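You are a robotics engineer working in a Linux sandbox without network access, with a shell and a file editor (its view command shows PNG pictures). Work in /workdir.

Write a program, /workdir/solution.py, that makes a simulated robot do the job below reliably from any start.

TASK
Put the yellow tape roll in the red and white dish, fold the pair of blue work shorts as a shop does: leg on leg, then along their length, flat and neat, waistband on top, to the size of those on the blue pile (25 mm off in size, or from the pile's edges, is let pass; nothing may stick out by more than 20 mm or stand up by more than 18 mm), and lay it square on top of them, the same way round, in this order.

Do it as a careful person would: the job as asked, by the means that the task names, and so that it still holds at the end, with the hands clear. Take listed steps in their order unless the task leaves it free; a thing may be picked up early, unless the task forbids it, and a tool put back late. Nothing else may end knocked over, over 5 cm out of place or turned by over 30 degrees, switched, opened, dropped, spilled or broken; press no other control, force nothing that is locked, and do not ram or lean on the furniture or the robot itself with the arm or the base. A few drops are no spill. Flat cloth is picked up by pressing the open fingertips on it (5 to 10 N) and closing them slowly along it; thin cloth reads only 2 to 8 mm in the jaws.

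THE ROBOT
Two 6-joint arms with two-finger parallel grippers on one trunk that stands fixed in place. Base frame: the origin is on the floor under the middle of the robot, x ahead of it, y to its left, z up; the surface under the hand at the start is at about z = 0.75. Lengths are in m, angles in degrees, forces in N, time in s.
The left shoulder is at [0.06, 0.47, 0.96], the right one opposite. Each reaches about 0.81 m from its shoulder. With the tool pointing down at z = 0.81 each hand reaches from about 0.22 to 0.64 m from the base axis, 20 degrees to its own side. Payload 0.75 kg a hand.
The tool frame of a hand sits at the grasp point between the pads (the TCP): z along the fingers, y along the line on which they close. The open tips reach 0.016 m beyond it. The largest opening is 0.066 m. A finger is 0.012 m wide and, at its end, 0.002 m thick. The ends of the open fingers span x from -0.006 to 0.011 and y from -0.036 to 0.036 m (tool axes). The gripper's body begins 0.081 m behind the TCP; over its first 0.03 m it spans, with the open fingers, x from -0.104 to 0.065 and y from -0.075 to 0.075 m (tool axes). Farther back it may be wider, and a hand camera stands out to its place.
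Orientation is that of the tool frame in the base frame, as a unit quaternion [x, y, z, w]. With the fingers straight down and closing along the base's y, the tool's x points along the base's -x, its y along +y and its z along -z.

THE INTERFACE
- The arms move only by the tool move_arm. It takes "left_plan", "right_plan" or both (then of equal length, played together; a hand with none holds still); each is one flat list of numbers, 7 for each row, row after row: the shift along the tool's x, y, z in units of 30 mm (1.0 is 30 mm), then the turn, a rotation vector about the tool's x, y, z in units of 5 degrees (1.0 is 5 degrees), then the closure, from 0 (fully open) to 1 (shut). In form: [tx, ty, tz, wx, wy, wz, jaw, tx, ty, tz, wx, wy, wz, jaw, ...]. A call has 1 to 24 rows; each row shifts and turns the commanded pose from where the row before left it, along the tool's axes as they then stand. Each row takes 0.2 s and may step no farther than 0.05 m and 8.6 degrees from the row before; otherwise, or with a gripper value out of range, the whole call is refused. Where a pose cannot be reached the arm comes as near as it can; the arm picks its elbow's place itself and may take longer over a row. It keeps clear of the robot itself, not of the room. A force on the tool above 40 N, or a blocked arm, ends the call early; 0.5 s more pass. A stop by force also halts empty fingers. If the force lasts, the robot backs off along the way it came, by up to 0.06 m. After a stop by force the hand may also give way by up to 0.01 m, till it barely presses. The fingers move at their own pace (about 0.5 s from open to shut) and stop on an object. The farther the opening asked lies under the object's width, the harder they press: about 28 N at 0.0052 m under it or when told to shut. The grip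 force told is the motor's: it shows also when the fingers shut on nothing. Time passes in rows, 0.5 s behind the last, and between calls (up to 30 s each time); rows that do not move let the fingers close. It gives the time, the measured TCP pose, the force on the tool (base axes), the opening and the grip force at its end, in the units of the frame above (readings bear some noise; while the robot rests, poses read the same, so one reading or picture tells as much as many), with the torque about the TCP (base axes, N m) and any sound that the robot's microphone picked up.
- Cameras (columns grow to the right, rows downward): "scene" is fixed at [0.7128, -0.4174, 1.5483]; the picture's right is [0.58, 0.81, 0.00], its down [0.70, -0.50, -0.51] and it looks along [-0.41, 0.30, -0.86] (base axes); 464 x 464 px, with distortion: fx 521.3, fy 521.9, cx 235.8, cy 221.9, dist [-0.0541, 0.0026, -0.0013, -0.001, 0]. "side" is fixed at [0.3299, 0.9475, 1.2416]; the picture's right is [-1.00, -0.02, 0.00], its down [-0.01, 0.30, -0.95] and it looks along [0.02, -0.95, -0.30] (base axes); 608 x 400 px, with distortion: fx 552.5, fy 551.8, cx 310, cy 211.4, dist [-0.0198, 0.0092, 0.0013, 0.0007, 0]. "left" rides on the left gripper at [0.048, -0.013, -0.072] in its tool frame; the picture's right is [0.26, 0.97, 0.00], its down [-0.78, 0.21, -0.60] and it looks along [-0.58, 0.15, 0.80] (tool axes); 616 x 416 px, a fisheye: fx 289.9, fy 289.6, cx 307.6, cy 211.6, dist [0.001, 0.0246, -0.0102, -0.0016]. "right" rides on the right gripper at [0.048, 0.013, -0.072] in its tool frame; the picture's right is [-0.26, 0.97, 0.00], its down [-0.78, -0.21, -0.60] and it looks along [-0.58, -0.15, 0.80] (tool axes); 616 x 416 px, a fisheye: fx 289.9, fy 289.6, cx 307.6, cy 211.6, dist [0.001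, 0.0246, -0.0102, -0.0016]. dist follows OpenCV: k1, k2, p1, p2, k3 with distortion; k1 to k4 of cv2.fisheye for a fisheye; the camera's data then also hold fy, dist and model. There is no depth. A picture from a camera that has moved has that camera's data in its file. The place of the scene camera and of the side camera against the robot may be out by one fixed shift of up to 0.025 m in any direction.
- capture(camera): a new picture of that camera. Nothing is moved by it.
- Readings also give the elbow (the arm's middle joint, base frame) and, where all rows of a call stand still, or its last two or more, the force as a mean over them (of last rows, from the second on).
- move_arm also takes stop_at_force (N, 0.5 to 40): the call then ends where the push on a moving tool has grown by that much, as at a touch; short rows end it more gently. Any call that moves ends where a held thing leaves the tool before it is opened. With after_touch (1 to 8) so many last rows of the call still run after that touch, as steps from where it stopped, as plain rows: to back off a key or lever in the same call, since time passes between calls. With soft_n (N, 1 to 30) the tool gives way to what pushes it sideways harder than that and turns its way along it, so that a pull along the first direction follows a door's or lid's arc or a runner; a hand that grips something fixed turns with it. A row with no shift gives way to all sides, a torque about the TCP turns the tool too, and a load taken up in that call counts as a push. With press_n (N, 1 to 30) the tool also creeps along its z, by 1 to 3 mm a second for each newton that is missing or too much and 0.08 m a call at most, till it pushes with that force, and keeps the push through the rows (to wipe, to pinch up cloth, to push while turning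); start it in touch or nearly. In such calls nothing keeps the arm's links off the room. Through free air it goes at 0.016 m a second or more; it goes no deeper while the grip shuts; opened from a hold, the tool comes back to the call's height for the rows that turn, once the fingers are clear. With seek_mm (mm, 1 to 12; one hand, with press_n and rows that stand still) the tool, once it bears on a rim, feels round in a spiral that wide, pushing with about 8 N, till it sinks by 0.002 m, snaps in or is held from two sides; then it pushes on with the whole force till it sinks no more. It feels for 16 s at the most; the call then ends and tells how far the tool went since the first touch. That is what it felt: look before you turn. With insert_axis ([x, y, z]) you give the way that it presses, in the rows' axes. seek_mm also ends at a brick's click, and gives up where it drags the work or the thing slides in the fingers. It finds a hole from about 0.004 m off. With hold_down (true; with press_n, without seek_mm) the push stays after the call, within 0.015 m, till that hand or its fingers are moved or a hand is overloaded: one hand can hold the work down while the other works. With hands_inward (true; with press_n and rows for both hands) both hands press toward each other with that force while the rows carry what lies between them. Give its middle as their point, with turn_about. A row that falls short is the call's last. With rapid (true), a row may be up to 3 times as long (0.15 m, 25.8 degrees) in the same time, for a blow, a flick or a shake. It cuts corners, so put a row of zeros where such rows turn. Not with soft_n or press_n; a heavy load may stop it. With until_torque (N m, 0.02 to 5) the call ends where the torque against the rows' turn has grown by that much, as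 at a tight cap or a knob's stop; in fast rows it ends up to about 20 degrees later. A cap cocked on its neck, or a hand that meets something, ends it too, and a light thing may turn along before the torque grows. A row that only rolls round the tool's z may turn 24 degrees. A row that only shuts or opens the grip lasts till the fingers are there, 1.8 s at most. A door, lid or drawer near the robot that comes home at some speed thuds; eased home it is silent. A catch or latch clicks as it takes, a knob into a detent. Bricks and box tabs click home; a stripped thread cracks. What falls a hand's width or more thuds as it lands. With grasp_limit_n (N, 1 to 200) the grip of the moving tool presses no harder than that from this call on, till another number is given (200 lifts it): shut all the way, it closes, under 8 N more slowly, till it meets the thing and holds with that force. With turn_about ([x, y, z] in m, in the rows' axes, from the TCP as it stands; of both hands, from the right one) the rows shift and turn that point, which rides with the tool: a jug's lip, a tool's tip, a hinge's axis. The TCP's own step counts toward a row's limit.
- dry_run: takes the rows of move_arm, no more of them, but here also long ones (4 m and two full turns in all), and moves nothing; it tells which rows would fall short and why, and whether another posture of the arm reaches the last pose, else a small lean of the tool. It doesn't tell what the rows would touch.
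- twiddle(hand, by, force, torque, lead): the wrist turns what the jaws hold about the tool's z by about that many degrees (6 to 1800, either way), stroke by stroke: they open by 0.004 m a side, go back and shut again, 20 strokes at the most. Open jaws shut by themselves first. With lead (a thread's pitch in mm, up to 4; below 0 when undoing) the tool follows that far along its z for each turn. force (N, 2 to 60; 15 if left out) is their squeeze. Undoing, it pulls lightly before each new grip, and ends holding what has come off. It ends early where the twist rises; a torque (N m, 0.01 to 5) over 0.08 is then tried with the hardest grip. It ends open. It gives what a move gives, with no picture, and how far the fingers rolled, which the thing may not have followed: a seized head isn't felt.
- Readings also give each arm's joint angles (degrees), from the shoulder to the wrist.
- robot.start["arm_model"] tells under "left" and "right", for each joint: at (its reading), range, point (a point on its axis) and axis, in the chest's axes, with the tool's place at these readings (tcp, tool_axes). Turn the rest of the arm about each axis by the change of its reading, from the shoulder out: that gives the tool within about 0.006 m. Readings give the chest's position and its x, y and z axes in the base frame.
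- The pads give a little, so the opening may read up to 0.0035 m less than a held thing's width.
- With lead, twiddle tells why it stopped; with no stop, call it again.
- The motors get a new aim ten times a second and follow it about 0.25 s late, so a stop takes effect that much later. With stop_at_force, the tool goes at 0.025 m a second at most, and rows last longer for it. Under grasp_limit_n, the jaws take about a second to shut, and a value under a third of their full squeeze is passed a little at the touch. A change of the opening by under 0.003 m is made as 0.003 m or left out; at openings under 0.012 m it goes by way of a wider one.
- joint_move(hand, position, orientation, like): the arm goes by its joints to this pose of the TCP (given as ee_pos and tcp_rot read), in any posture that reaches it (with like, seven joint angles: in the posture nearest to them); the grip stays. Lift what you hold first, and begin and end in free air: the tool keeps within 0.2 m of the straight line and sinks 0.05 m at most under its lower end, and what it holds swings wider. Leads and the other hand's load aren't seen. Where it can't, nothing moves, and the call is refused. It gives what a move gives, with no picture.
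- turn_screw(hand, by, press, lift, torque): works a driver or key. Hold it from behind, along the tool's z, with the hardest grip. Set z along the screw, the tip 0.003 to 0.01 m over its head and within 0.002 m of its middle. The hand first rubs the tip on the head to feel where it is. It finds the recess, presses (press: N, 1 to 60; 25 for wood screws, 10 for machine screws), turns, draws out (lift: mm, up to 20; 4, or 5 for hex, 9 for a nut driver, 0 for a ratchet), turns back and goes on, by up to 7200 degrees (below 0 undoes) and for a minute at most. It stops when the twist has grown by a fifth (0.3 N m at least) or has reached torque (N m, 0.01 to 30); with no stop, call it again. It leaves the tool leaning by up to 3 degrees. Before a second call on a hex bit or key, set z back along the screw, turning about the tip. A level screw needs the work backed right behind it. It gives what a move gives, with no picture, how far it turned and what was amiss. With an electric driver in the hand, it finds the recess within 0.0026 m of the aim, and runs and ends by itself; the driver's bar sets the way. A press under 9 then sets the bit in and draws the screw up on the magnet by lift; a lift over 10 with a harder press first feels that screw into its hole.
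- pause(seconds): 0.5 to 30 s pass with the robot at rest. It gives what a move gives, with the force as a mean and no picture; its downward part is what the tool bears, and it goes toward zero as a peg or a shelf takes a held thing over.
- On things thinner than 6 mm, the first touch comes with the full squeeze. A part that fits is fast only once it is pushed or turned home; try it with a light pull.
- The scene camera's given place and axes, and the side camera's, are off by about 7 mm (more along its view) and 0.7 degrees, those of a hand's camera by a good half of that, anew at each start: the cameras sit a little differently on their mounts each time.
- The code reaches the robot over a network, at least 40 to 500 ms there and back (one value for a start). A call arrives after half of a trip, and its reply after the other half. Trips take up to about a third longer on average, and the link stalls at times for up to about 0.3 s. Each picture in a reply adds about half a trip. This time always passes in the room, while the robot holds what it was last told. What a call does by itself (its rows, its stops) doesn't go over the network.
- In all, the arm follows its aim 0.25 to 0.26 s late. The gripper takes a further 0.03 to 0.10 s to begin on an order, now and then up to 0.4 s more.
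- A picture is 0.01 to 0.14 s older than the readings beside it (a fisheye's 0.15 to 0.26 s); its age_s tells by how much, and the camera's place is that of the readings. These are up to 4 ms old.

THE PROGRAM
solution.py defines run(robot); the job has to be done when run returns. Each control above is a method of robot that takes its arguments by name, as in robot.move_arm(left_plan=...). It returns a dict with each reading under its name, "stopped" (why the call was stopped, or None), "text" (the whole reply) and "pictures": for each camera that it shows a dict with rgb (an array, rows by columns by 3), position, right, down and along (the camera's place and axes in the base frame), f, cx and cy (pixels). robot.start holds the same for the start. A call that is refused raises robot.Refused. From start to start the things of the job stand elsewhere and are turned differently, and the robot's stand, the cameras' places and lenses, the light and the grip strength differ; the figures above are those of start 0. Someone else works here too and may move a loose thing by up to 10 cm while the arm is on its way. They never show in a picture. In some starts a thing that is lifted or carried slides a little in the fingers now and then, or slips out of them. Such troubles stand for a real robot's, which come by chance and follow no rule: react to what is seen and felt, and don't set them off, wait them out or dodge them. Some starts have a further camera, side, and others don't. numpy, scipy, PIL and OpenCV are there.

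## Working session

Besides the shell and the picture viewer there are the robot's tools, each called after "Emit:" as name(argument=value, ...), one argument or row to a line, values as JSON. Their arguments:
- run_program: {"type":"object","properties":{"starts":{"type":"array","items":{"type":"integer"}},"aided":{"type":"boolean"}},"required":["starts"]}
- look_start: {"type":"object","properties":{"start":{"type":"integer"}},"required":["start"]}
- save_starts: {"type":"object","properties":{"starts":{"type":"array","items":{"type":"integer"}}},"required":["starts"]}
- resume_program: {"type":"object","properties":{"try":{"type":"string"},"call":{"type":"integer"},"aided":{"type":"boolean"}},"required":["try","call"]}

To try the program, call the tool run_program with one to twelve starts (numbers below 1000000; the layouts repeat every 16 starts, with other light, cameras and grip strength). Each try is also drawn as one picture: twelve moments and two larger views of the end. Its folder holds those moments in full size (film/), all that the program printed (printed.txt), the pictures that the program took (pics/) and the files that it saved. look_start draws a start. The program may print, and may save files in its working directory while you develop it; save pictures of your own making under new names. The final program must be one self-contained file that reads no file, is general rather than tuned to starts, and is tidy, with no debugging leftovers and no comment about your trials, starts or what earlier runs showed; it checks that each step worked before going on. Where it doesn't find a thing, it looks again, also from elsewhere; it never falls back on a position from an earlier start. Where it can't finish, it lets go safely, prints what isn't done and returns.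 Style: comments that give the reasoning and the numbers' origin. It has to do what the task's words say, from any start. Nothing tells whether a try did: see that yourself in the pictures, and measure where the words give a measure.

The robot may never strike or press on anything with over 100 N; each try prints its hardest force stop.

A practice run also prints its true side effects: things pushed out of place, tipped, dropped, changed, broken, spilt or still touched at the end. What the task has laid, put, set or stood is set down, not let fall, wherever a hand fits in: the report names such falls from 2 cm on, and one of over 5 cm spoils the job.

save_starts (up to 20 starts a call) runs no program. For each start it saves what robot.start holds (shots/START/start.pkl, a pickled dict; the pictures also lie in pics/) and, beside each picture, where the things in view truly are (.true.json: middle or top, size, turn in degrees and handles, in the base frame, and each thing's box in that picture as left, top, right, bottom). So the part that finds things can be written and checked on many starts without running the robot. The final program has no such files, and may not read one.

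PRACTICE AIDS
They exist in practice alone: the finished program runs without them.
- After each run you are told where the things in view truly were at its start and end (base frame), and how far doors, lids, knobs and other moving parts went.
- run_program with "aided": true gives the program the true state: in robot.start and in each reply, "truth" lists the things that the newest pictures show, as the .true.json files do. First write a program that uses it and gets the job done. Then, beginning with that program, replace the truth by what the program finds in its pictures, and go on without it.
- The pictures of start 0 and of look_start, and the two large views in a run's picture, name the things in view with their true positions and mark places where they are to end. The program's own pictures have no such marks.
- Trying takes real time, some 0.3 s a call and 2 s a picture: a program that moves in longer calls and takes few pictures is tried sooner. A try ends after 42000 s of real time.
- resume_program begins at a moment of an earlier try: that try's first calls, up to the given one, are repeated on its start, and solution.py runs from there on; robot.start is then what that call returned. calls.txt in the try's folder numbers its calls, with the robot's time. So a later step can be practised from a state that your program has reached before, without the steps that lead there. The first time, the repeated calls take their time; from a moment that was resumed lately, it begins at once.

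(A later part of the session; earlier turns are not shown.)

View /workdir/tmp/m.png

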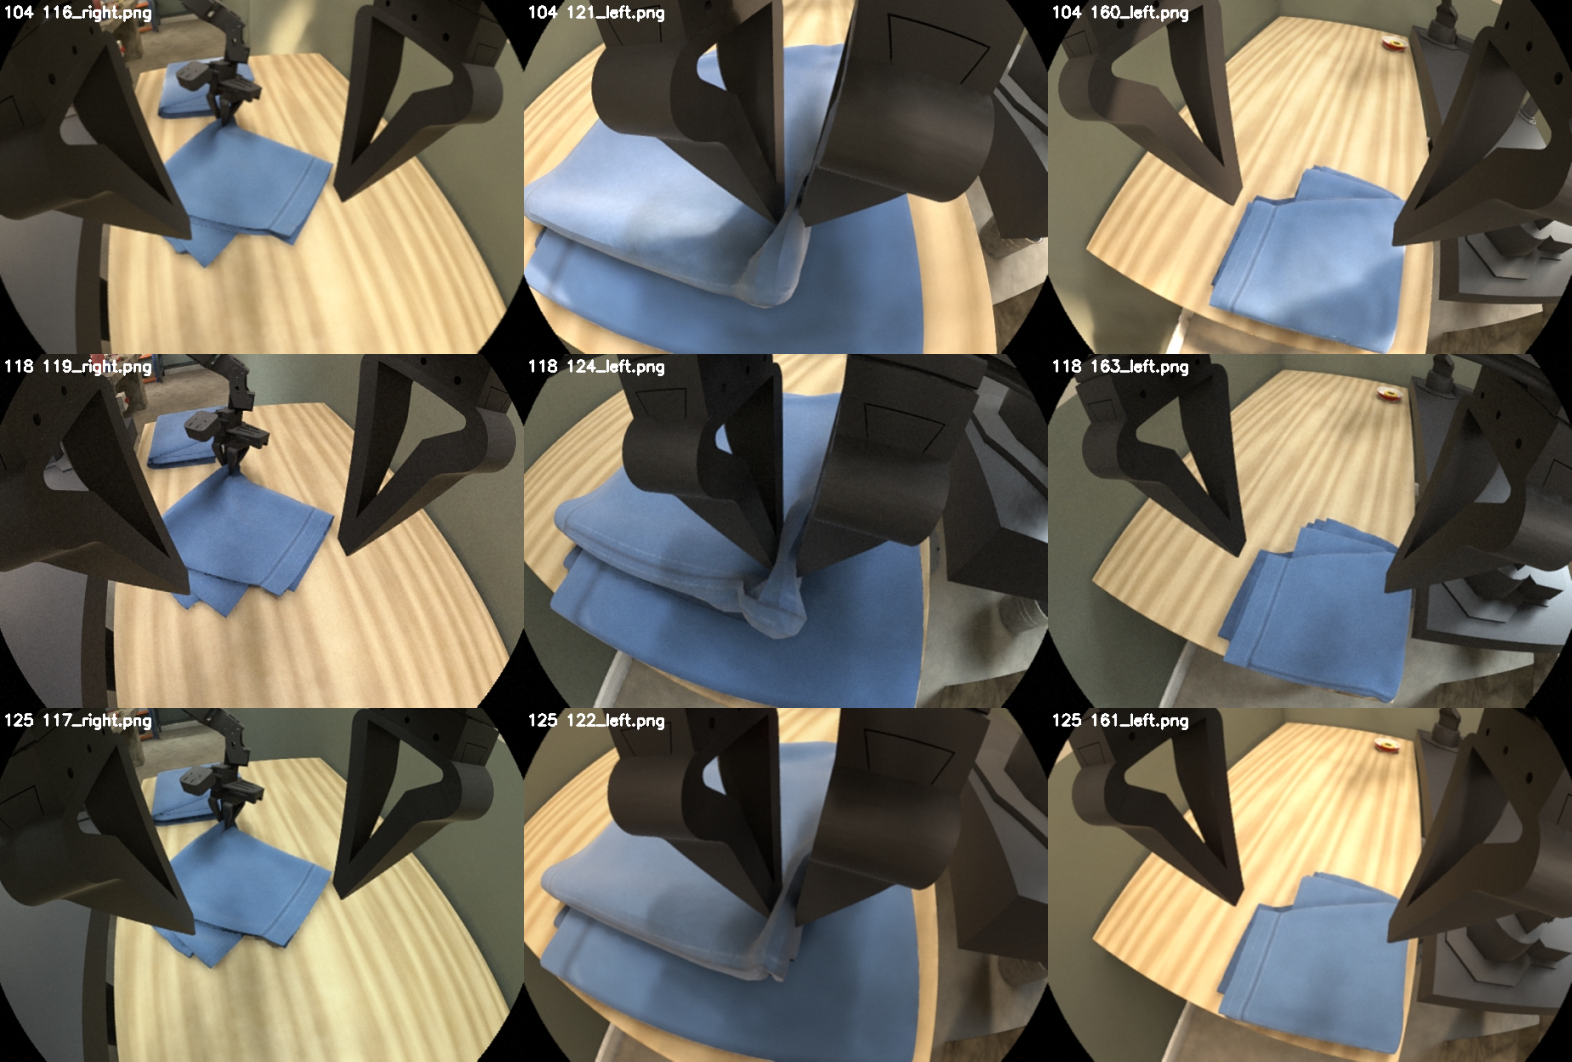

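```bash
cd /workdir; wc -l src/*.py; cat src/f_pile.py
```

```text
  175 src/a_base.py
  277 src/b_vision.py
  233 src/c_arms.py
  138 src/d_tape.py
  274 src/e_fold.py
  109 src/f_pile.py
   33 src/g_run.py
 1239 total
# ---------------------------------------------------------------- onto the pile
# Only the left hand gets to the pile. Hanging from one hand the shorts would fall into pleats, so
# they are drawn there by their lifted corner and steered like a trailer.

MIDDLE = np.array([0.131, -0.155])   # of the folded shorts' weight, in their frame
TOW_GRIP = np.array([0.027, -0.036])   # the left hand's place in that frame; the jaws hold the first 22 mm upright
# The hand comes in right over the pile's waist corner, which so meets the closed fold, not the open legs.
ENTRY = np.array([0.308, -0.222])
LAST_LEG = 0.07
SET_HEIGHT = PILE_TOP + 0.04
# The grip's height by the way that is left. The legs sag under the top half, and the pile's waist
# corner, 0.3 m before the end, would catch in them; so they are lifted well over it.
TOW_HEIGHTS = np.array([(0, SET_HEIGHT), (0.07, 0.855), (0.12, 0.855), (0.19, 0.915), (0.32, 0.915), (0.4, 0.855)])
# Where the cloth stands highest: along the cross fold and at both ends of the waistband. Each pat
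# has its u and v, its yaw, its opening and the thickness of the cloth there, pressed flat.
PATS = ((0.022, -0.05, 0, 0.06, 0.005), (0.018, -0.045, 0, 0.026, 0.005), (0.018, -0.14, 0, 0.06, 0.005),
        (0.018, -0.235, 0, 0.06, 0.004), (0.016, -0.235, 0, 0.026, 0.004),
        (0.248, -0.182, -90, 0.026, 0.0), (0.255, -0.032, 0, 0.04, 0.0))


def tow_pose(place, angle, height):
    """The hand turns with the shorts, but stays 15 degrees short of its wrist's stop at 175."""
    yaw = max(angle - 90, heading_of(place[:2] - SHOULDER['left'][:2]) - 160)
    return reaching('left', xyz(place, height), tool(yaw))


def tow_plan(start, pile, grip, skew):
    """The hand's poses on a way that ends square on the pile.

    It has three straight legs. On the long second one the shorts swing into line whatever went
    before, and the heading of the short last one is chosen to leave them square.
    """
    axis, length = heading_of(TOW_GRIP - MIDDLE), np.linalg.norm(TOW_GRIP - MIDDLE)

    def headings(places):
        angles = [LAID.angle]
        for step in np.diff(places, axis=0):
            angles.append(trailing(angles[-1] + axis, step, length) - axis)
        return angles

    entry, end = pile.to_base([ENTRY, grip])
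    # A skew fold turns the top half alone, which is half of the shorts.
    square = pile.angle - skew / 2
    knees = [end - LAST_LEG * unit(pile.angle + heading) for heading in np.arange(105, 165, 0.5)]
    knee = min(knees, key=lambda knee: abs(wrap(headings([start, entry, knee, end])[-1] - square)))
    places = np.vstack([np.linspace(start, entry, 7)[:-1], np.linspace(entry, knee, 12)[:-1], np.linspace(knee, end, 4)])
    to_go = np.r_[np.cumsum(np.linalg.norm(np.diff(places[::-1], axis=0), axis=1))[::-1], 0]
    return [tow_pose(*step) for step in zip(places, headings(places), np.interp(to_go, *TOW_HEIGHTS.T))]


def follow_pile(arms, pile):
    """Look at the pile's corner just ahead of the hand; from so near, its u is sure to 3 mm."""
    views = [arms.look('left')]
    corner, seen = fit_shape(views, PILE_CORNER, search_shape(views, PILE_CORNER, pile, 0.05, 4), (0.03, 2), 0.012)
    if seen < 0.12:
        return pile
    ahead = pile.to_own(corner.origin)[0]
    # More than the far look can err by means that the cloth has dragged the top pair. That turns
    # it too, so its middle has gone less far, and more along the hand's way, than its corner.
    dragged = max(0.0, -ahead - 0.008)
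    return Frame(pile.to_base((0.8 * ahead, 0.5 * dragged)), pile.angle)


def draw_onto_pile(arms, pile, top):
    """Gives the pile's frame as it was last seen."""
    start = arms.place('left')[:2]
    # From the grip to the waistband it is 244 mm, give or take 20; both ends share that difference.
    longer = np.clip(FOLDED[:, 0].max() - top.to_own(start)[0] - 0.244, -0.02, 0.02)
    grip = TOW_GRIP - (0.6 * longer, 0)
    poses = tow_plan(start, pile, grip, top.angle - LAID.angle)
    for leg in (poses[:7], poses[7:-1]):
        arms.move({'left': leg}, speed=0.15)
        check_grips(arms, ['left'])
    pile = follow_pile(arms, pile)
    end = tow_pose(pile.to_base(grip), pile.angle, SET_HEIGHT)
    arms.move({'left': [end]}, speed=0.1)
    arms.settle({'left': end}, 0.003)
    arms.grip({'left': 0.033})
    arms.move({'left': [tow_pose(pile.to_base(grip + (back, 0)), pile.angle, SET_HEIGHT + rise)
                        for back, rise in ((-0.01, 0.045), (0.0, 0.065))]})
    return pile


def pat(arms, pile, u, v, yaw, opening, thickness):
    """Press the cloth down with both fingertips; stroking it would pull the layers apart."""
    pose = reaching('left', *tips_at(pile.at(u, v, PILE_TOP + thickness), tool(pile.angle + yaw)))
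    arms.move({'left': [raised(pose, 0.06)]}, openings={'left': opening})
    arms.move({'left': [raised(pose, 0.02), pose]}, speed=0.08, touching=True)
    arms.grip({'left': opening}, 2)
    arms.move({'left': [raised(pose, 0.06)]})


def check_pile(arms, pile):
    """Seen from above, the heap has to show the pile's outline and no cloth far outside it."""
    arms.move({'left': [(pile.at(0.14, -0.05, 1.1), tool(pile.angle - 90))]}, openings={'left': OPEN})
    view = arms.look('left')
    _, seen = fit_shape([view], HEAP, pile, slack=(0.01, 2))
    points = pile.to_own(Border(view, HEAP).points())
    points = points[np.linalg.norm(points - FOLDED.mean(0), axis=1) < 0.4]
    outside = [-cv2.pointPolygonTest(FOLDED.astype(np.float32), tuple(point), True) for point in points]
    if seen < 0.4 or np.percentile(outside, 97) > 0.03:   # 25 mm, and 5 for the measuring
        raise Failed('cloth shows beyond the edges of the pile')


def lay_on_pile(arms, pile, top):
    pile = draw_onto_pile(arms, pile, top)
    for where in PATS:
        pat(arms, pile, *where)
    check_pile(arms, pile)
```

```bash
cd /workdir; cat src/g_run.py; cat dev/g7.py; cat dev/build.sh
```

```text
# ---------------------------------------------------------------- the job

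def let_go(arms):
    """Set down whatever is held and take the hands clear."""
    for hand in HANDS:
        if arms.holds(hand):
            low = reaching(hand, xyz(arms.place(hand), TAPE_GRIP + TIP), arms.pose(hand)[1])
            arms.move({hand: [low]}, touching=True, stop_at_force=15)
            arms.grip({hand: 0.033})
    for hand in HANDS:
        arms.lift([hand], max(0.0, 0.95 - arms.place(hand)[2]))


def run(robot):
    arms = Arms(robot)
    to_do = ['putting the tape roll in the dish', 'folding the shorts leg on leg',
             'folding them along their length', 'laying them square on the pile']
    try:
        survey(arms, PILE_VIEW[0], (0.38, -0.36, 1.1))
        put_tape_in_dish(arms)
        to_do.pop(0)
        shorts = fold_leg_on_leg(arms, survey(arms, (0.4, 0.22, 1.1), (0.4, -0.22, 1.1)))
        pile = find_pile(arms)
        strip = find_strip(arms, shorts)
        to_do.pop(0)
        top = fold_along_length(arms, strip)
        to_do.pop(0)
        lay_on_pile(arms, pile, top)
    except (Failed, robot.Refused) as trouble:
        print(f'Not done: {"; ".join(to_do)}. Reason: {trouble}.')
        let_go(arms)
    else:
        print('The tape roll is in the dish and the shorts lie folded on the pile.')

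def _arms(robot, tw, mounts, strength):
    robot.start = dict(robot.start, pictures={})
    arms = Arms(robot); arms.strength = strength
    arms.twists = {h: [(np.array(p), np.array(t), np.radians([0.7] * 3)) for p, t in v] for h, v in tw.items()}
    arms.mounts = {h: [np.array(m) / 1000] * 3 for h, m in mounts.items()}
    return arms
def _tq(arms, h): return round(float(np.array(arms.reading[h + '_torque']) @ arms.told(h)[1][:, 0]), 2)
def _pinch_test(robot):
    arms = _arms(robot, {'left': [((0.3684, 0.1953, 1.0459), (-0.0248, 0.054, 0.0241))], 'right': [((0.3514, -0.2032, 1.0557), (0.1203, 0.0495, -0.0068))]},
                 {'left': (2.3, 0.2, -2.7), 'right': (2.4, 2.1, -3.5)}, 20.7)
    strip = Frame((0.135, -0.086), 52.7)
    def poses(tl, tr):
        points = {hand: strip.at(*grip, CLOTH + 0.003) for hand, grip in FOLD_GRIPS.items()}
        # a positive tilt lowers the waist-side finger
        return {hand: tips_at(point + xyz(0.006 * unit(heading_of(SHOULDER[hand] - point))), leaning({'left': tl, 'right': tr}[hand], strip.angle + 180) @ fold_axes(hand, strip.angle)) for hand, point in points.items()}
    if SCAN:
        for t in SCAN:
            P = poses(t, t); arms.approach(P, OPEN); hover = [_tq(arms, h) for h in HANDS]; arms.touch(P, 8)
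            print('tilt', t, [(round(1000 * arms.place(h)[2], 1), a, _tq(arms, h), round(np.degrees(np.arcsin(arms.pose(h)[1][2, 1])), 1)) for h, a in zip(HANDS, hover)])
            arms.lift(HANDS, 0.02)
    P = poses(*TILTS); arms.pinch(P, OPEN, 8, 3); w = lambda: [round(1000 * arms.width(h), 1) for h in HANDS]
    print('pinch', TILTS, w()); arms.lift(P, 0.03); print('lift', w()); snap(arms, 'lifted', 'left', 'right', 'scene')
    arms.move({hand: [pose] for hand, pose in fold_poses(strip, 0.245, 0.92).items()}, speed=0.18)
    arms.move({hand: [pose] for hand, pose in fold_poses(strip, 0.29, 1.04).items()}, speed=0.18); print('up', w()); snap(arms, 'up', 'scene')
def _tow_test(robot):
    arms = _arms(robot, {'left': [((0.4318, 0.2804, 0.8026), (-0.0555, 0.0447, 0.0815)), ((0.2573, 0.621, 0.8343), (-0.0686, 0.026, 0.0814))], 'right': [((0.4176, -0.1016, 1.0516), (-0.0516, -0.0325, -0.0352))]},
                 {'left': (7.1, 1.3, -4.2), 'right': (1.6, -1.8, 0.9)}, 24)
    arms.opening['left'] = 0.0; arms.lead['left'] = -1.0
    pile = Frame((0.205, 0.679), 6.0)
    arms.move({'right': [reaching('right', (0.62, -0.02, 0.9), tool(105, 25))]})
    poses = tow_plan(arms.place('left')[:2], pile, 0.8)
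    def see(k):
        snap(arms, 'tow%d' % k, 'right', 'left'); o = _T.get('folded pair of blue work shorts')
        print(k, np.round(1000 * pile.to_own(arms.place('left')[:2])), o and (o['centre'][:2], o['yaw']))
    for a, b in STEPS:
        arms.move({'left': poses[a:b]}, speed=0.15); see(b - 1)
def _body(robot): (_pinch_test if robot.start['left_gripper_width'] > 0.06 else _tow_test)(robot)
run = _wrap_run(_body)
SCAN = (0, 1.5, 3, 4.5, 6); TILTS = (3, 0)
STEPS = ((0, 5), (5, 7), (7, 9), (9, 11), (11, 13), (13, 15), (15, 17), (17, 20))
#!/bin/bash
# build.sh [variant file]: final program, or practice build with the hook and a variant
cd /workdir
for f in src/*.py; do cat $f; echo; done | cat -s > /tmp/_s.py
python - <<P
import re
s=''.join(open(f).read().rstrip('\n')+'\n\n\n' for f in sorted(__import__('glob').glob('src/*.py'))).rstrip('\n')+'\n'
if '$1': s+=open('dev/hook.py').read()+open('$1').read()
open('solution.py','w').write(s)
P
```

```bash
cd /workdir; cat src/a_base.py src/c_arms.py
```

```text
"""Put the tape roll in the dish, fold the shorts and lay them on the pile.

Lengths are in m and angles in degrees; headings count from the base's x toward its y.
"""
import re

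import cv2
import numpy as np
from scipy.optimize import least_squares
from scipy.spatial.transform import Rotation

HANDS = ('left', 'right')
SHOULDER = {'left': np.array([0.06, 0.47, 0.96]), 'right': np.array([0.06, -0.47, 0.96])}
TABLE = 0.75
OPEN = 0.066         # largest opening
TIP = 0.016          # the fingertips reach this far beyond the TCP
WRIST = 0.2          # from the wrist's axis to the TCP
REACH = 0.582        # shoulder to wrist; the links add up to 0.606, the rest keeps the elbow bent
UP = np.array([0.0, 0.0, 1.0])


class Failed(Exception):
    """A step did not work, even when it was tried again."""


# ---------------------------------------------------------------- geometry

def unit(heading):
    return np.array([np.cos(np.radians(heading)), np.sin(np.radians(heading))])


def heading_of(vector):
    return np.degrees(np.arctan2(vector[1], vector[0]))


def wrap(angle):
    return (angle + 180) % 360 - 180


def turned(points, angle):
    c, s = unit(angle)
    return np.asarray(points, float) @ np.array([[c, s], [-s, c]])


def xyz(xy, z=0.0):
    return np.array([xy[0], xy[1], z])


def rotation(vector):
    return Rotation.from_rotvec(vector).as_matrix()


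def leaning(lean, toward):
    """The rotation that swings downward fingers by `lean` toward a heading."""
    return rotation(xyz(unit(toward - 90)) * np.radians(lean))


def tool(yaw, lean=0.0, toward=None):
    """Fingers down, the camera looking toward `yaw` and the jaws closing across that heading."""
    down = rotation(UP * np.radians(yaw)) @ np.diag([-1.0, 1.0, -1.0])
    return leaning(lean, yaw if toward is None else toward) @ down


def in_reach(hand, position, axes, reach=REACH):
    return np.linalg.norm(position - WRIST * axes[:, 2] - SHOULDER[hand]) <= reach


def reaching(hand, position, axes, toward=None, reach=REACH):
    """The pose with the fingers leaning, away from the shoulder if not told, just as far as the reach needs."""
    position = np.array(position, float)
    toward = heading_of(position - SHOULDER[hand]) if toward is None else toward
    for lean in range(65):
        leant = leaning(lean, toward) @ axes
        if in_reach(hand, position, leant, reach):
            break
    return position, leant


def tips_at(point, axes, side=0.0):
    """The pose that puts the fingertips on a point; their middle lies 3 mm along the tool's x."""
    return point - axes @ [0.003, side, TIP], axes


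def raised(pose, height):
    return pose[0] + height * UP, pose[1]


def trailing(axis, step, length):
    """The heading of a cloth's axis after its front was drawn by a step: it swings into line like a trailer."""
    way = heading_of(step)
    lag = np.tan(np.radians(wrap(way - axis)) / 2) * np.exp(-np.linalg.norm(step) / length)
    return way - 2 * np.degrees(np.arctan(lag))


class Frame:
    """A place and a heading on the table."""

    def __init__(self, origin, angle):
        self.origin = np.array(origin[:2], float)
        self.angle = float(angle)

    def to_base(self, points):
        return self.origin + turned(points, self.angle)

    def to_own(self, points):
        return turned(np.asarray(points, float) - self.origin, -self.angle)

    def at(self, u, v, z):
        return xyz(self.to_base([u, v]), z)


class Shape:
    """An outline, counter-clockwise in its own frame, and the heights of its bottom and top."""

    def __init__(self, corners, bottom, top):
        self.corners = np.array(corners, float)
        self.heights = (bottom, top)
        sides = np.diff(self.corners, axis=0)
        self.lengths = np.linalg.norm(sides, axis=1)
        self.along = sides / self.lengths[:, None]
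        self.normals = turned(self.along, -90)

    def nearest(self, points, normals):
        """For each edge point: the nearest side that faces its way, and the distance to it."""
        offsets = points[:, None] - self.corners[:-1]
        run = np.clip((offsets * self.along).sum(2), 0, self.lengths)
        distance = np.linalg.norm(offsets - run[..., None] * self.along, axis=2)
        distance[normals @ self.normals.T < 0.6] = 1.0
        return distance.argmin(1), distance.min(1)

    def coverage(self, points, within=0.012):
        """The length of outline that has edge points near it."""
        marks = np.concatenate([start + np.arange(0.005, length, 0.01)[:, None] * along
                                for start, length, along in zip(self.corners, self.lengths, self.along)])
        if not len(points):
            return 0.0
        return 0.01 * np.sum(np.linalg.norm(marks[:, None] - points, axis=2).min(1) < within)


# ---------------------------------------------------------------- the things' shapes
# The outlines were traced in the hand cameras' pictures. In the shorts' frame u runs from the
# middle of the hem to the waistband and v to the left of that.

LENGTH = 0.48
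HEM = 0.317          # half width at the hem
WAIST = 0.194        # half width at the waistband
SIDE = np.array([(0, HEM), (0.168, 0.299), (0.188, 0.283), (0.215, 0.283), (0.28, 0.268),
                 (0.34, 0.247), (0.40, 0.217), (0.44, 0.195), (LENGTH, WAIST)])
INSEAM = np.array([(0.188, 0), (0.181, 0.010), (0.165, 0.018), (0, 0.036)])
RIGHT_HALF = np.vstack([INSEAM, SIDE, [(LENGTH, 0)]]) * [1, -1]
SHORTS = Shape(np.vstack([RIGHT_HALF, RIGHT_HALF[-2::-1] * [1, -1]]), 0.752, 0.754)
LOWER_HALF = Shape(np.vstack([[(0, -0.1)], SIDE * [1, -1], [(LENGTH, -0.08)]]), 0.752, 0.754)
STRIP = Shape(np.vstack([RIGHT_HALF, RIGHT_HALF[:1]]), 0.752, 0.758)
# The two corners that are picked up, each with its origin in the corner.
HEM_CORNER = Shape([(0.07, -0.0075), (0, 0), (0, -0.05)], 0.752, 0.754)
WAIST_CORNER = Shape([(0, -0.08), (0, 0), (-0.04, 0.001), (-0.08, 0.023), (-0.14, 0.053)], 0.752, 0.758)
# Folded, the origin is where the two folds meet; u runs to the waistband, the notch is at -v.
FOLDED = np.array([(0, 0), (0, -0.285), (0.034, -0.299), (0.202, -0.317), (0.202, -0.215),
                   (0.238, -0.195), (0.278, -0.194), (0.278, 0), (0, 0)])
PILE_TOP = 0.782
PILE = Shape([(0.006, -0.004), (-0.006, -0.274), (0.005, -0.286), (0.04, -0.297), (0.175, -0.306),
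              (0.197, -0.286), (0.197, -0.212), (0.22, -0.201), (0.267, -0.196), (0.272, -0.003),
              (0.006, -0.004)], 0.754, 0.778)
PILE_CORNER = Shape([(0.16, -0.006), (0.006, -0.006), (0.003, -0.12)], 0.754, 0.78)
HEAP = Shape(FOLDED, 0.756, 0.8)   # the pile with the new pair on it
# Where the waistband meets the middle fold; that stays on the table while the other end is held.
BAND_CORNER = Shape([(0.278, -0.17), (0.278, 0), (0.14, 0)], 0.753, 0.762)

TAPE_RADII = (0.017, 0.031)
TAPE_HEIGHT = 0.019
DISH_RADIUS = 0.06
DISH_RIM = 0.785
DISH_FLOOR = 0.758


# ---------------------------------------------------------------- the arms

STICKING = np.radians(0.9)   # friction keeps the shoulder this far behind its aim
STICKING_TORQUE = 2.4        # N m, which is what that much lag presses with
CLOTH_GRIP = 24              # N, a little under the gripper's usual 28


def turn_between(start, end):
    """The rotation vector, in the first tool's axes, that leads to the second."""
    return Rotation.from_matrix(start.T @ end).as_rotvec()


def upper_arm_angle(hand, position, axes):
    wrist = position - WRIST * axes[:, 2] - SHOULDER[hand]
    distance = np.linalg.norm(wrist)
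    return np.degrees(np.arcsin(wrist[2] / distance) + np.arccos(min(distance / 0.606, 1)))


def shoulder_lag(hand, position):
    """How far the TCP would rise if the shoulder rose by its lag."""
    offset = position - SHOULDER[hand]
    return STICKING * np.cross(xyz(unit(heading_of(offset) - 90)), offset)


class Arms:
    """Takes the hands to poses (position, axes) and takes pictures.

    A hand truly stands turned by several degrees from its reading, enough to lift one open finger
    8 mm off the table. Fits to the shorts measure that twist; all poses given here allow for it.
    """

    def __init__(self, robot):
        self.robot = robot
        self.reading = robot.start
        self.aim = {hand: self.told(hand) for hand in HANDS}
        self.lead = dict.fromkeys(HANDS, 0.0)   # how many shoulder lags the command lies above the aim
        self.opening = dict.fromkeys(HANDS, OPEN)
        self.strength = 0.0                     # the hardest grip so far, which is that on the tape roll
        self.twists = {hand: [(SHOULDER[hand], np.zeros(3), np.radians([4.0, 4.0, 4.0]))] for hand in HANDS}
        self.mounts = {hand: [] for hand in HANDS}
        self.scene_error = (np.zeros(6), np.r_[np.radians([0.8] * 3), [0.015] * 3])
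        for hand in HANDS:
            if hand in robot.start['pictures']:
                self.hand_view(hand, robot.start['pictures'][hand])

    def told(self, hand):
        return (np.array(self.reading[hand + '_ee_pos']),
                Rotation.from_quat(self.reading[hand + '_tcp_rot']).as_matrix())

    def twist(self, hand, position):
        """The twist expected at a place and its doubt; it drifts by some 4 degrees a metre."""
        weights = np.array([1 / (doubt ** 2 + np.radians(4 * np.linalg.norm(position - place)) ** 2)
                            for place, _, doubt in self.twists[hand]])
        twist = (weights * [twist for _, twist, _ in self.twists[hand]]).sum(0) / weights.sum(0)
        return twist, np.hypot(weights.max(0) ** -0.5, np.radians(0.5))

    def pose(self, hand):
        position, axes = self.told(hand)
        return position, rotation(self.twist(hand, position)[0]) @ axes

    def place(self, hand):
        return self.told(hand)[0]

    def width(self, hand):
        return self.reading[hand + '_gripper_width']

    def torque(self, hand):
        """In the tool's axes."""
        return self.reading[hand + '_torque'] @ self.told(hand)[1]

    def holds(self, hand, least=0.0008):
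        """Free fingers read under 0.3 N, and fingers shut on nothing no width."""
        return self.width(hand) > least and self.reading[hand + '_grip_force'] > 0.8

    def hand_view(self, hand, picture):
        pose, mounts = self.told(hand), self.mounts[hand]
        twist, doubt = self.twist(hand, pose[0])
        view = View(hand, picture, np.r_[twist, 0, 0, 0], np.r_[doubt, [0.003] * 3], pose, self.width(hand))
        if self.width(hand) > 0.06 and len(mounts) < 3:
            mount = mount_error(view, pose, self.width(hand))
            mounts.extend([] if mount is None else [mount])
        if mounts:
            view.told += pose[1] @ np.median(mounts, 0)
        return view

    def look(self, camera):
        picture = self.robot.capture(camera=camera)['pictures'][camera]
        return self.hand_view(camera, picture) if camera in HANDS else View(camera, picture, *self.scene_error)

    def learn(self, view):
        """Keep what a fit has shown about a camera."""
        if view.camera in HANDS:
            self.twists[view.camera].append((view.pivot, view.error[:3], view.doubt[:3]))
        else:
            self.scene_error = (view.error, np.hypot(view.doubt, np.r_[np.radians([0.1] * 3), [0.001] * 3]))

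    def correct_aim(self, hand, share, turn_share=0.0):
        """Count the next rows from a share of the way to where the hand is, to make up for what it lacks."""
        (position, axes), (told, told_axes) = self.aim[hand], self.told(hand)
        self.aim[hand] = (position + share * (told - position),
                          axes @ rotation(turn_share * turn_between(axes, told_axes)))

    def send(self, rows, **options):
        """Play the rows. If a stop or a row out of reach ends that early, give that row's index."""
        for first in range(0, len(next(iter(rows.values()))), 24):
            plans = {hand + '_plan': np.ravel(own[first:first + 24]).tolist() for hand, own in rows.items()}
            self.reading = self.robot.move_arm(**plans, **options)
            self.strength = max(self.strength, *(self.reading[hand + '_grip_force'] for hand in HANDS))
            ending = self.reading['stopped'] or next((text for name, text in self.reading.items() if 'out of reach' in name), '')
            for hand in rows:
                if ending:
                    self.aim[hand] = self.told(hand)
                if self.reading['stopped']:   # the robot counts on from where it stopped
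                    self.lead[hand] = 0.0
                elif 'press_n' in options:    # its command has crept on under the surface
                    self.correct_aim(hand, UP)
                    lever = np.linalg.norm((self.place(hand) - SHOULDER[hand])[:2])
                    self.lead[hand] = -1 - options['press_n'] * lever / STICKING_TORQUE
            if ending:
                row = re.search(r'row (\d+)', ending)
                return first + (int(row.group(1)) - 1 if row else 0)
        return None

    def step_to(self, hand, position, axes, pressing):
        """Move the aim to a pose; give the shift, the turn and the axes that the command starts from."""
        axes = rotation(-self.twist(hand, position)[0]) @ axes
        start, start_axes = self.aim[hand]
        shift = position - start
        if pressing:
            shift[2] = 0
        else:
            rise = upper_arm_angle(hand, position, axes) - upper_arm_angle(hand, start, start_axes)
            lead = np.clip(np.clip(self.lead[hand], -1, 1) + rise / 0.4, -1, 1)
            shift += lead * shoulder_lag(hand, position) - self.lead[hand] * shoulder_lag(hand, start)
            self.lead[hand] = lead
        self.aim[hand] = (position, axes)
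        return shift, turn_between(start_axes, axes), start_axes

    def by_way_of(self, stage):
        """The stage, after one halfway to it if a wrist would swing out of reach in between."""
        halfway = {hand: ((self.aim[hand][0] + position) / 2, axes @ rotation(turn_between(axes, self.aim[hand][1]) / 2))
                   for hand, (position, axes) in stage.items()}
        if all(in_reach(hand, *pose, REACH + 0.008) for hand, pose in halfway.items()):
            return [stage]
        return [{hand: reaching(hand, *pose) for hand, pose in halfway.items()}, stage]

    def rows_to(self, stage, speed, pressing):
        steps = {hand: self.step_to(hand, *pose, pressing) for hand, pose in stage.items()}
        # A row takes 0.2 s and may turn by 8.6 degrees; its units are 30 mm and 5 degrees.
        count = int(np.ceil(max(max(np.linalg.norm(shift) / (0.2 * speed), np.degrees(np.linalg.norm(turn)) / 8.4, 1)
                                for shift, turn, _ in steps.values())))
        return [{hand: [*shift / count @ axes @ rotation(turn * row / count) / 0.03,
                        *np.degrees(turn) / count / 5, 1 - self.opening[hand] / OPEN]
                 for hand, (shift, turn, axes) in steps.items()} for row in range(count)]

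    def move(self, ways, speed=0.24, openings=None, touching=False, **options):
        """Take hands through their lists of poses, in step. It ends early at a force, or if a grip is lost."""
        self.opening.update(openings or {})
        pressing = 'press_n' in options
        stages = [{hand: way[min(index, len(way) - 1)] for hand, way in ways.items()}
                  for index in range(max(map(len, ways.values())))]
        for attempt in range(1, 5):
            rows = [(index, row) for index, stage in enumerate(stages) for part in self.by_way_of(stage)
                    for row in self.rows_to(part, speed, pressing)]
            last = self.send({hand: [row[hand] for _, row in rows] for hand in ways}, **options)
            if last is None:
                break
            stopped = self.reading['stopped']
            if stopped and not ('held thing' in stopped and all(self.holds(hand) for hand in ways if not self.opening[hand])):
                return
            if last == len(rows) - 1:
                return
            stages = stages[rows[last + 1][0]:]
            if not stopped and len(stages) > 1:   # a pose on the way may lean farther
                stages[0] = {hand: reaching(hand, *pose, reach=REACH - 0.01 * attempt) for hand, pose in stages[0].items()}
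        if not (touching or pressing):
            for hand in ways:
                self.correct_aim(hand, 0.6, 0.15)

    def settle(self, poses, within=0.004):
        """Make up for what the hands still lack of these poses."""
        for _ in range(2):
            off = [hand for hand in poses if np.linalg.norm(self.place(hand) - poses[hand][0]) > within]
            if not off:
                return
            for hand in off:
                self.correct_aim(hand, 1.0)
            self.move({hand: [poses[hand]] for hand in off})

    def grip(self, openings, rows=1, **options):
        """Change the openings in so many even steps, with the hands at rest."""
        plans = {hand: [[0] * 6 + [1 - step / OPEN] for step in np.linspace(self.opening[hand], opening, rows + 1)[1:]]
                 for hand, opening in openings.items()}
        self.opening.update(openings)
        return self.send(plans, **options)

    def shut(self, hands, rows=1, **options):
        """Shut the fingers; a call can end before they are there."""
        for _ in range(3):
            if self.grip(dict.fromkeys(hands, 0.0), rows, **options) is None and max(map(self.width, hands)) < 0.02:
                return
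            rows = 1

    def clamp(self, hands):
        """Cloth gives way after the first touch and the grip goes slack, unless that is asked for by force.

        A force only counts if it is less than the fingers' full strength.
        """
        self.shut(hands, grasp_limit_n=min(CLOTH_GRIP, 0.8 * self.strength))

    def touch(self, poses, force, **options):
        """Come straight down on these poses and creep on till the fingertips bear with that force."""
        self.settle({hand: raised(pose, 0.016) for hand, pose in poses.items()}, 0.005)
        self.move({hand: [pose] for hand, pose in poses.items()}, speed=0.12, touching=True)
        for _ in range(5):
            before = {hand: self.place(hand)[2] for hand in poses}
            self.grip({hand: self.opening[hand] for hand in poses}, 4, press_n=force, **options)
            # A joint that sticks in mid-air stands still too, so the height has to be right as well.
            if all(before[hand] - 0.004 < self.place(hand)[2] < poses[hand][0][2] + 0.009 for hand in poses):
                return

    def approach(self, poses, opening):
        self.move({hand: [raised(pose, 0.06), raised(pose, 0.016)] for hand, pose in poses.items()},
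                  openings=dict.fromkeys(poses, opening))

    def pinch(self, hands, force, rows):
        """Gather the cloth that the open fingertips bear on into a ridge."""
        self.shut(hands, rows, press_n=force)
        self.clamp(hands)

    def lift(self, hands, height):
        self.move({hand: [reaching(hand, *raised(self.pose(hand), height))] for hand in hands}, speed=0.16)
```

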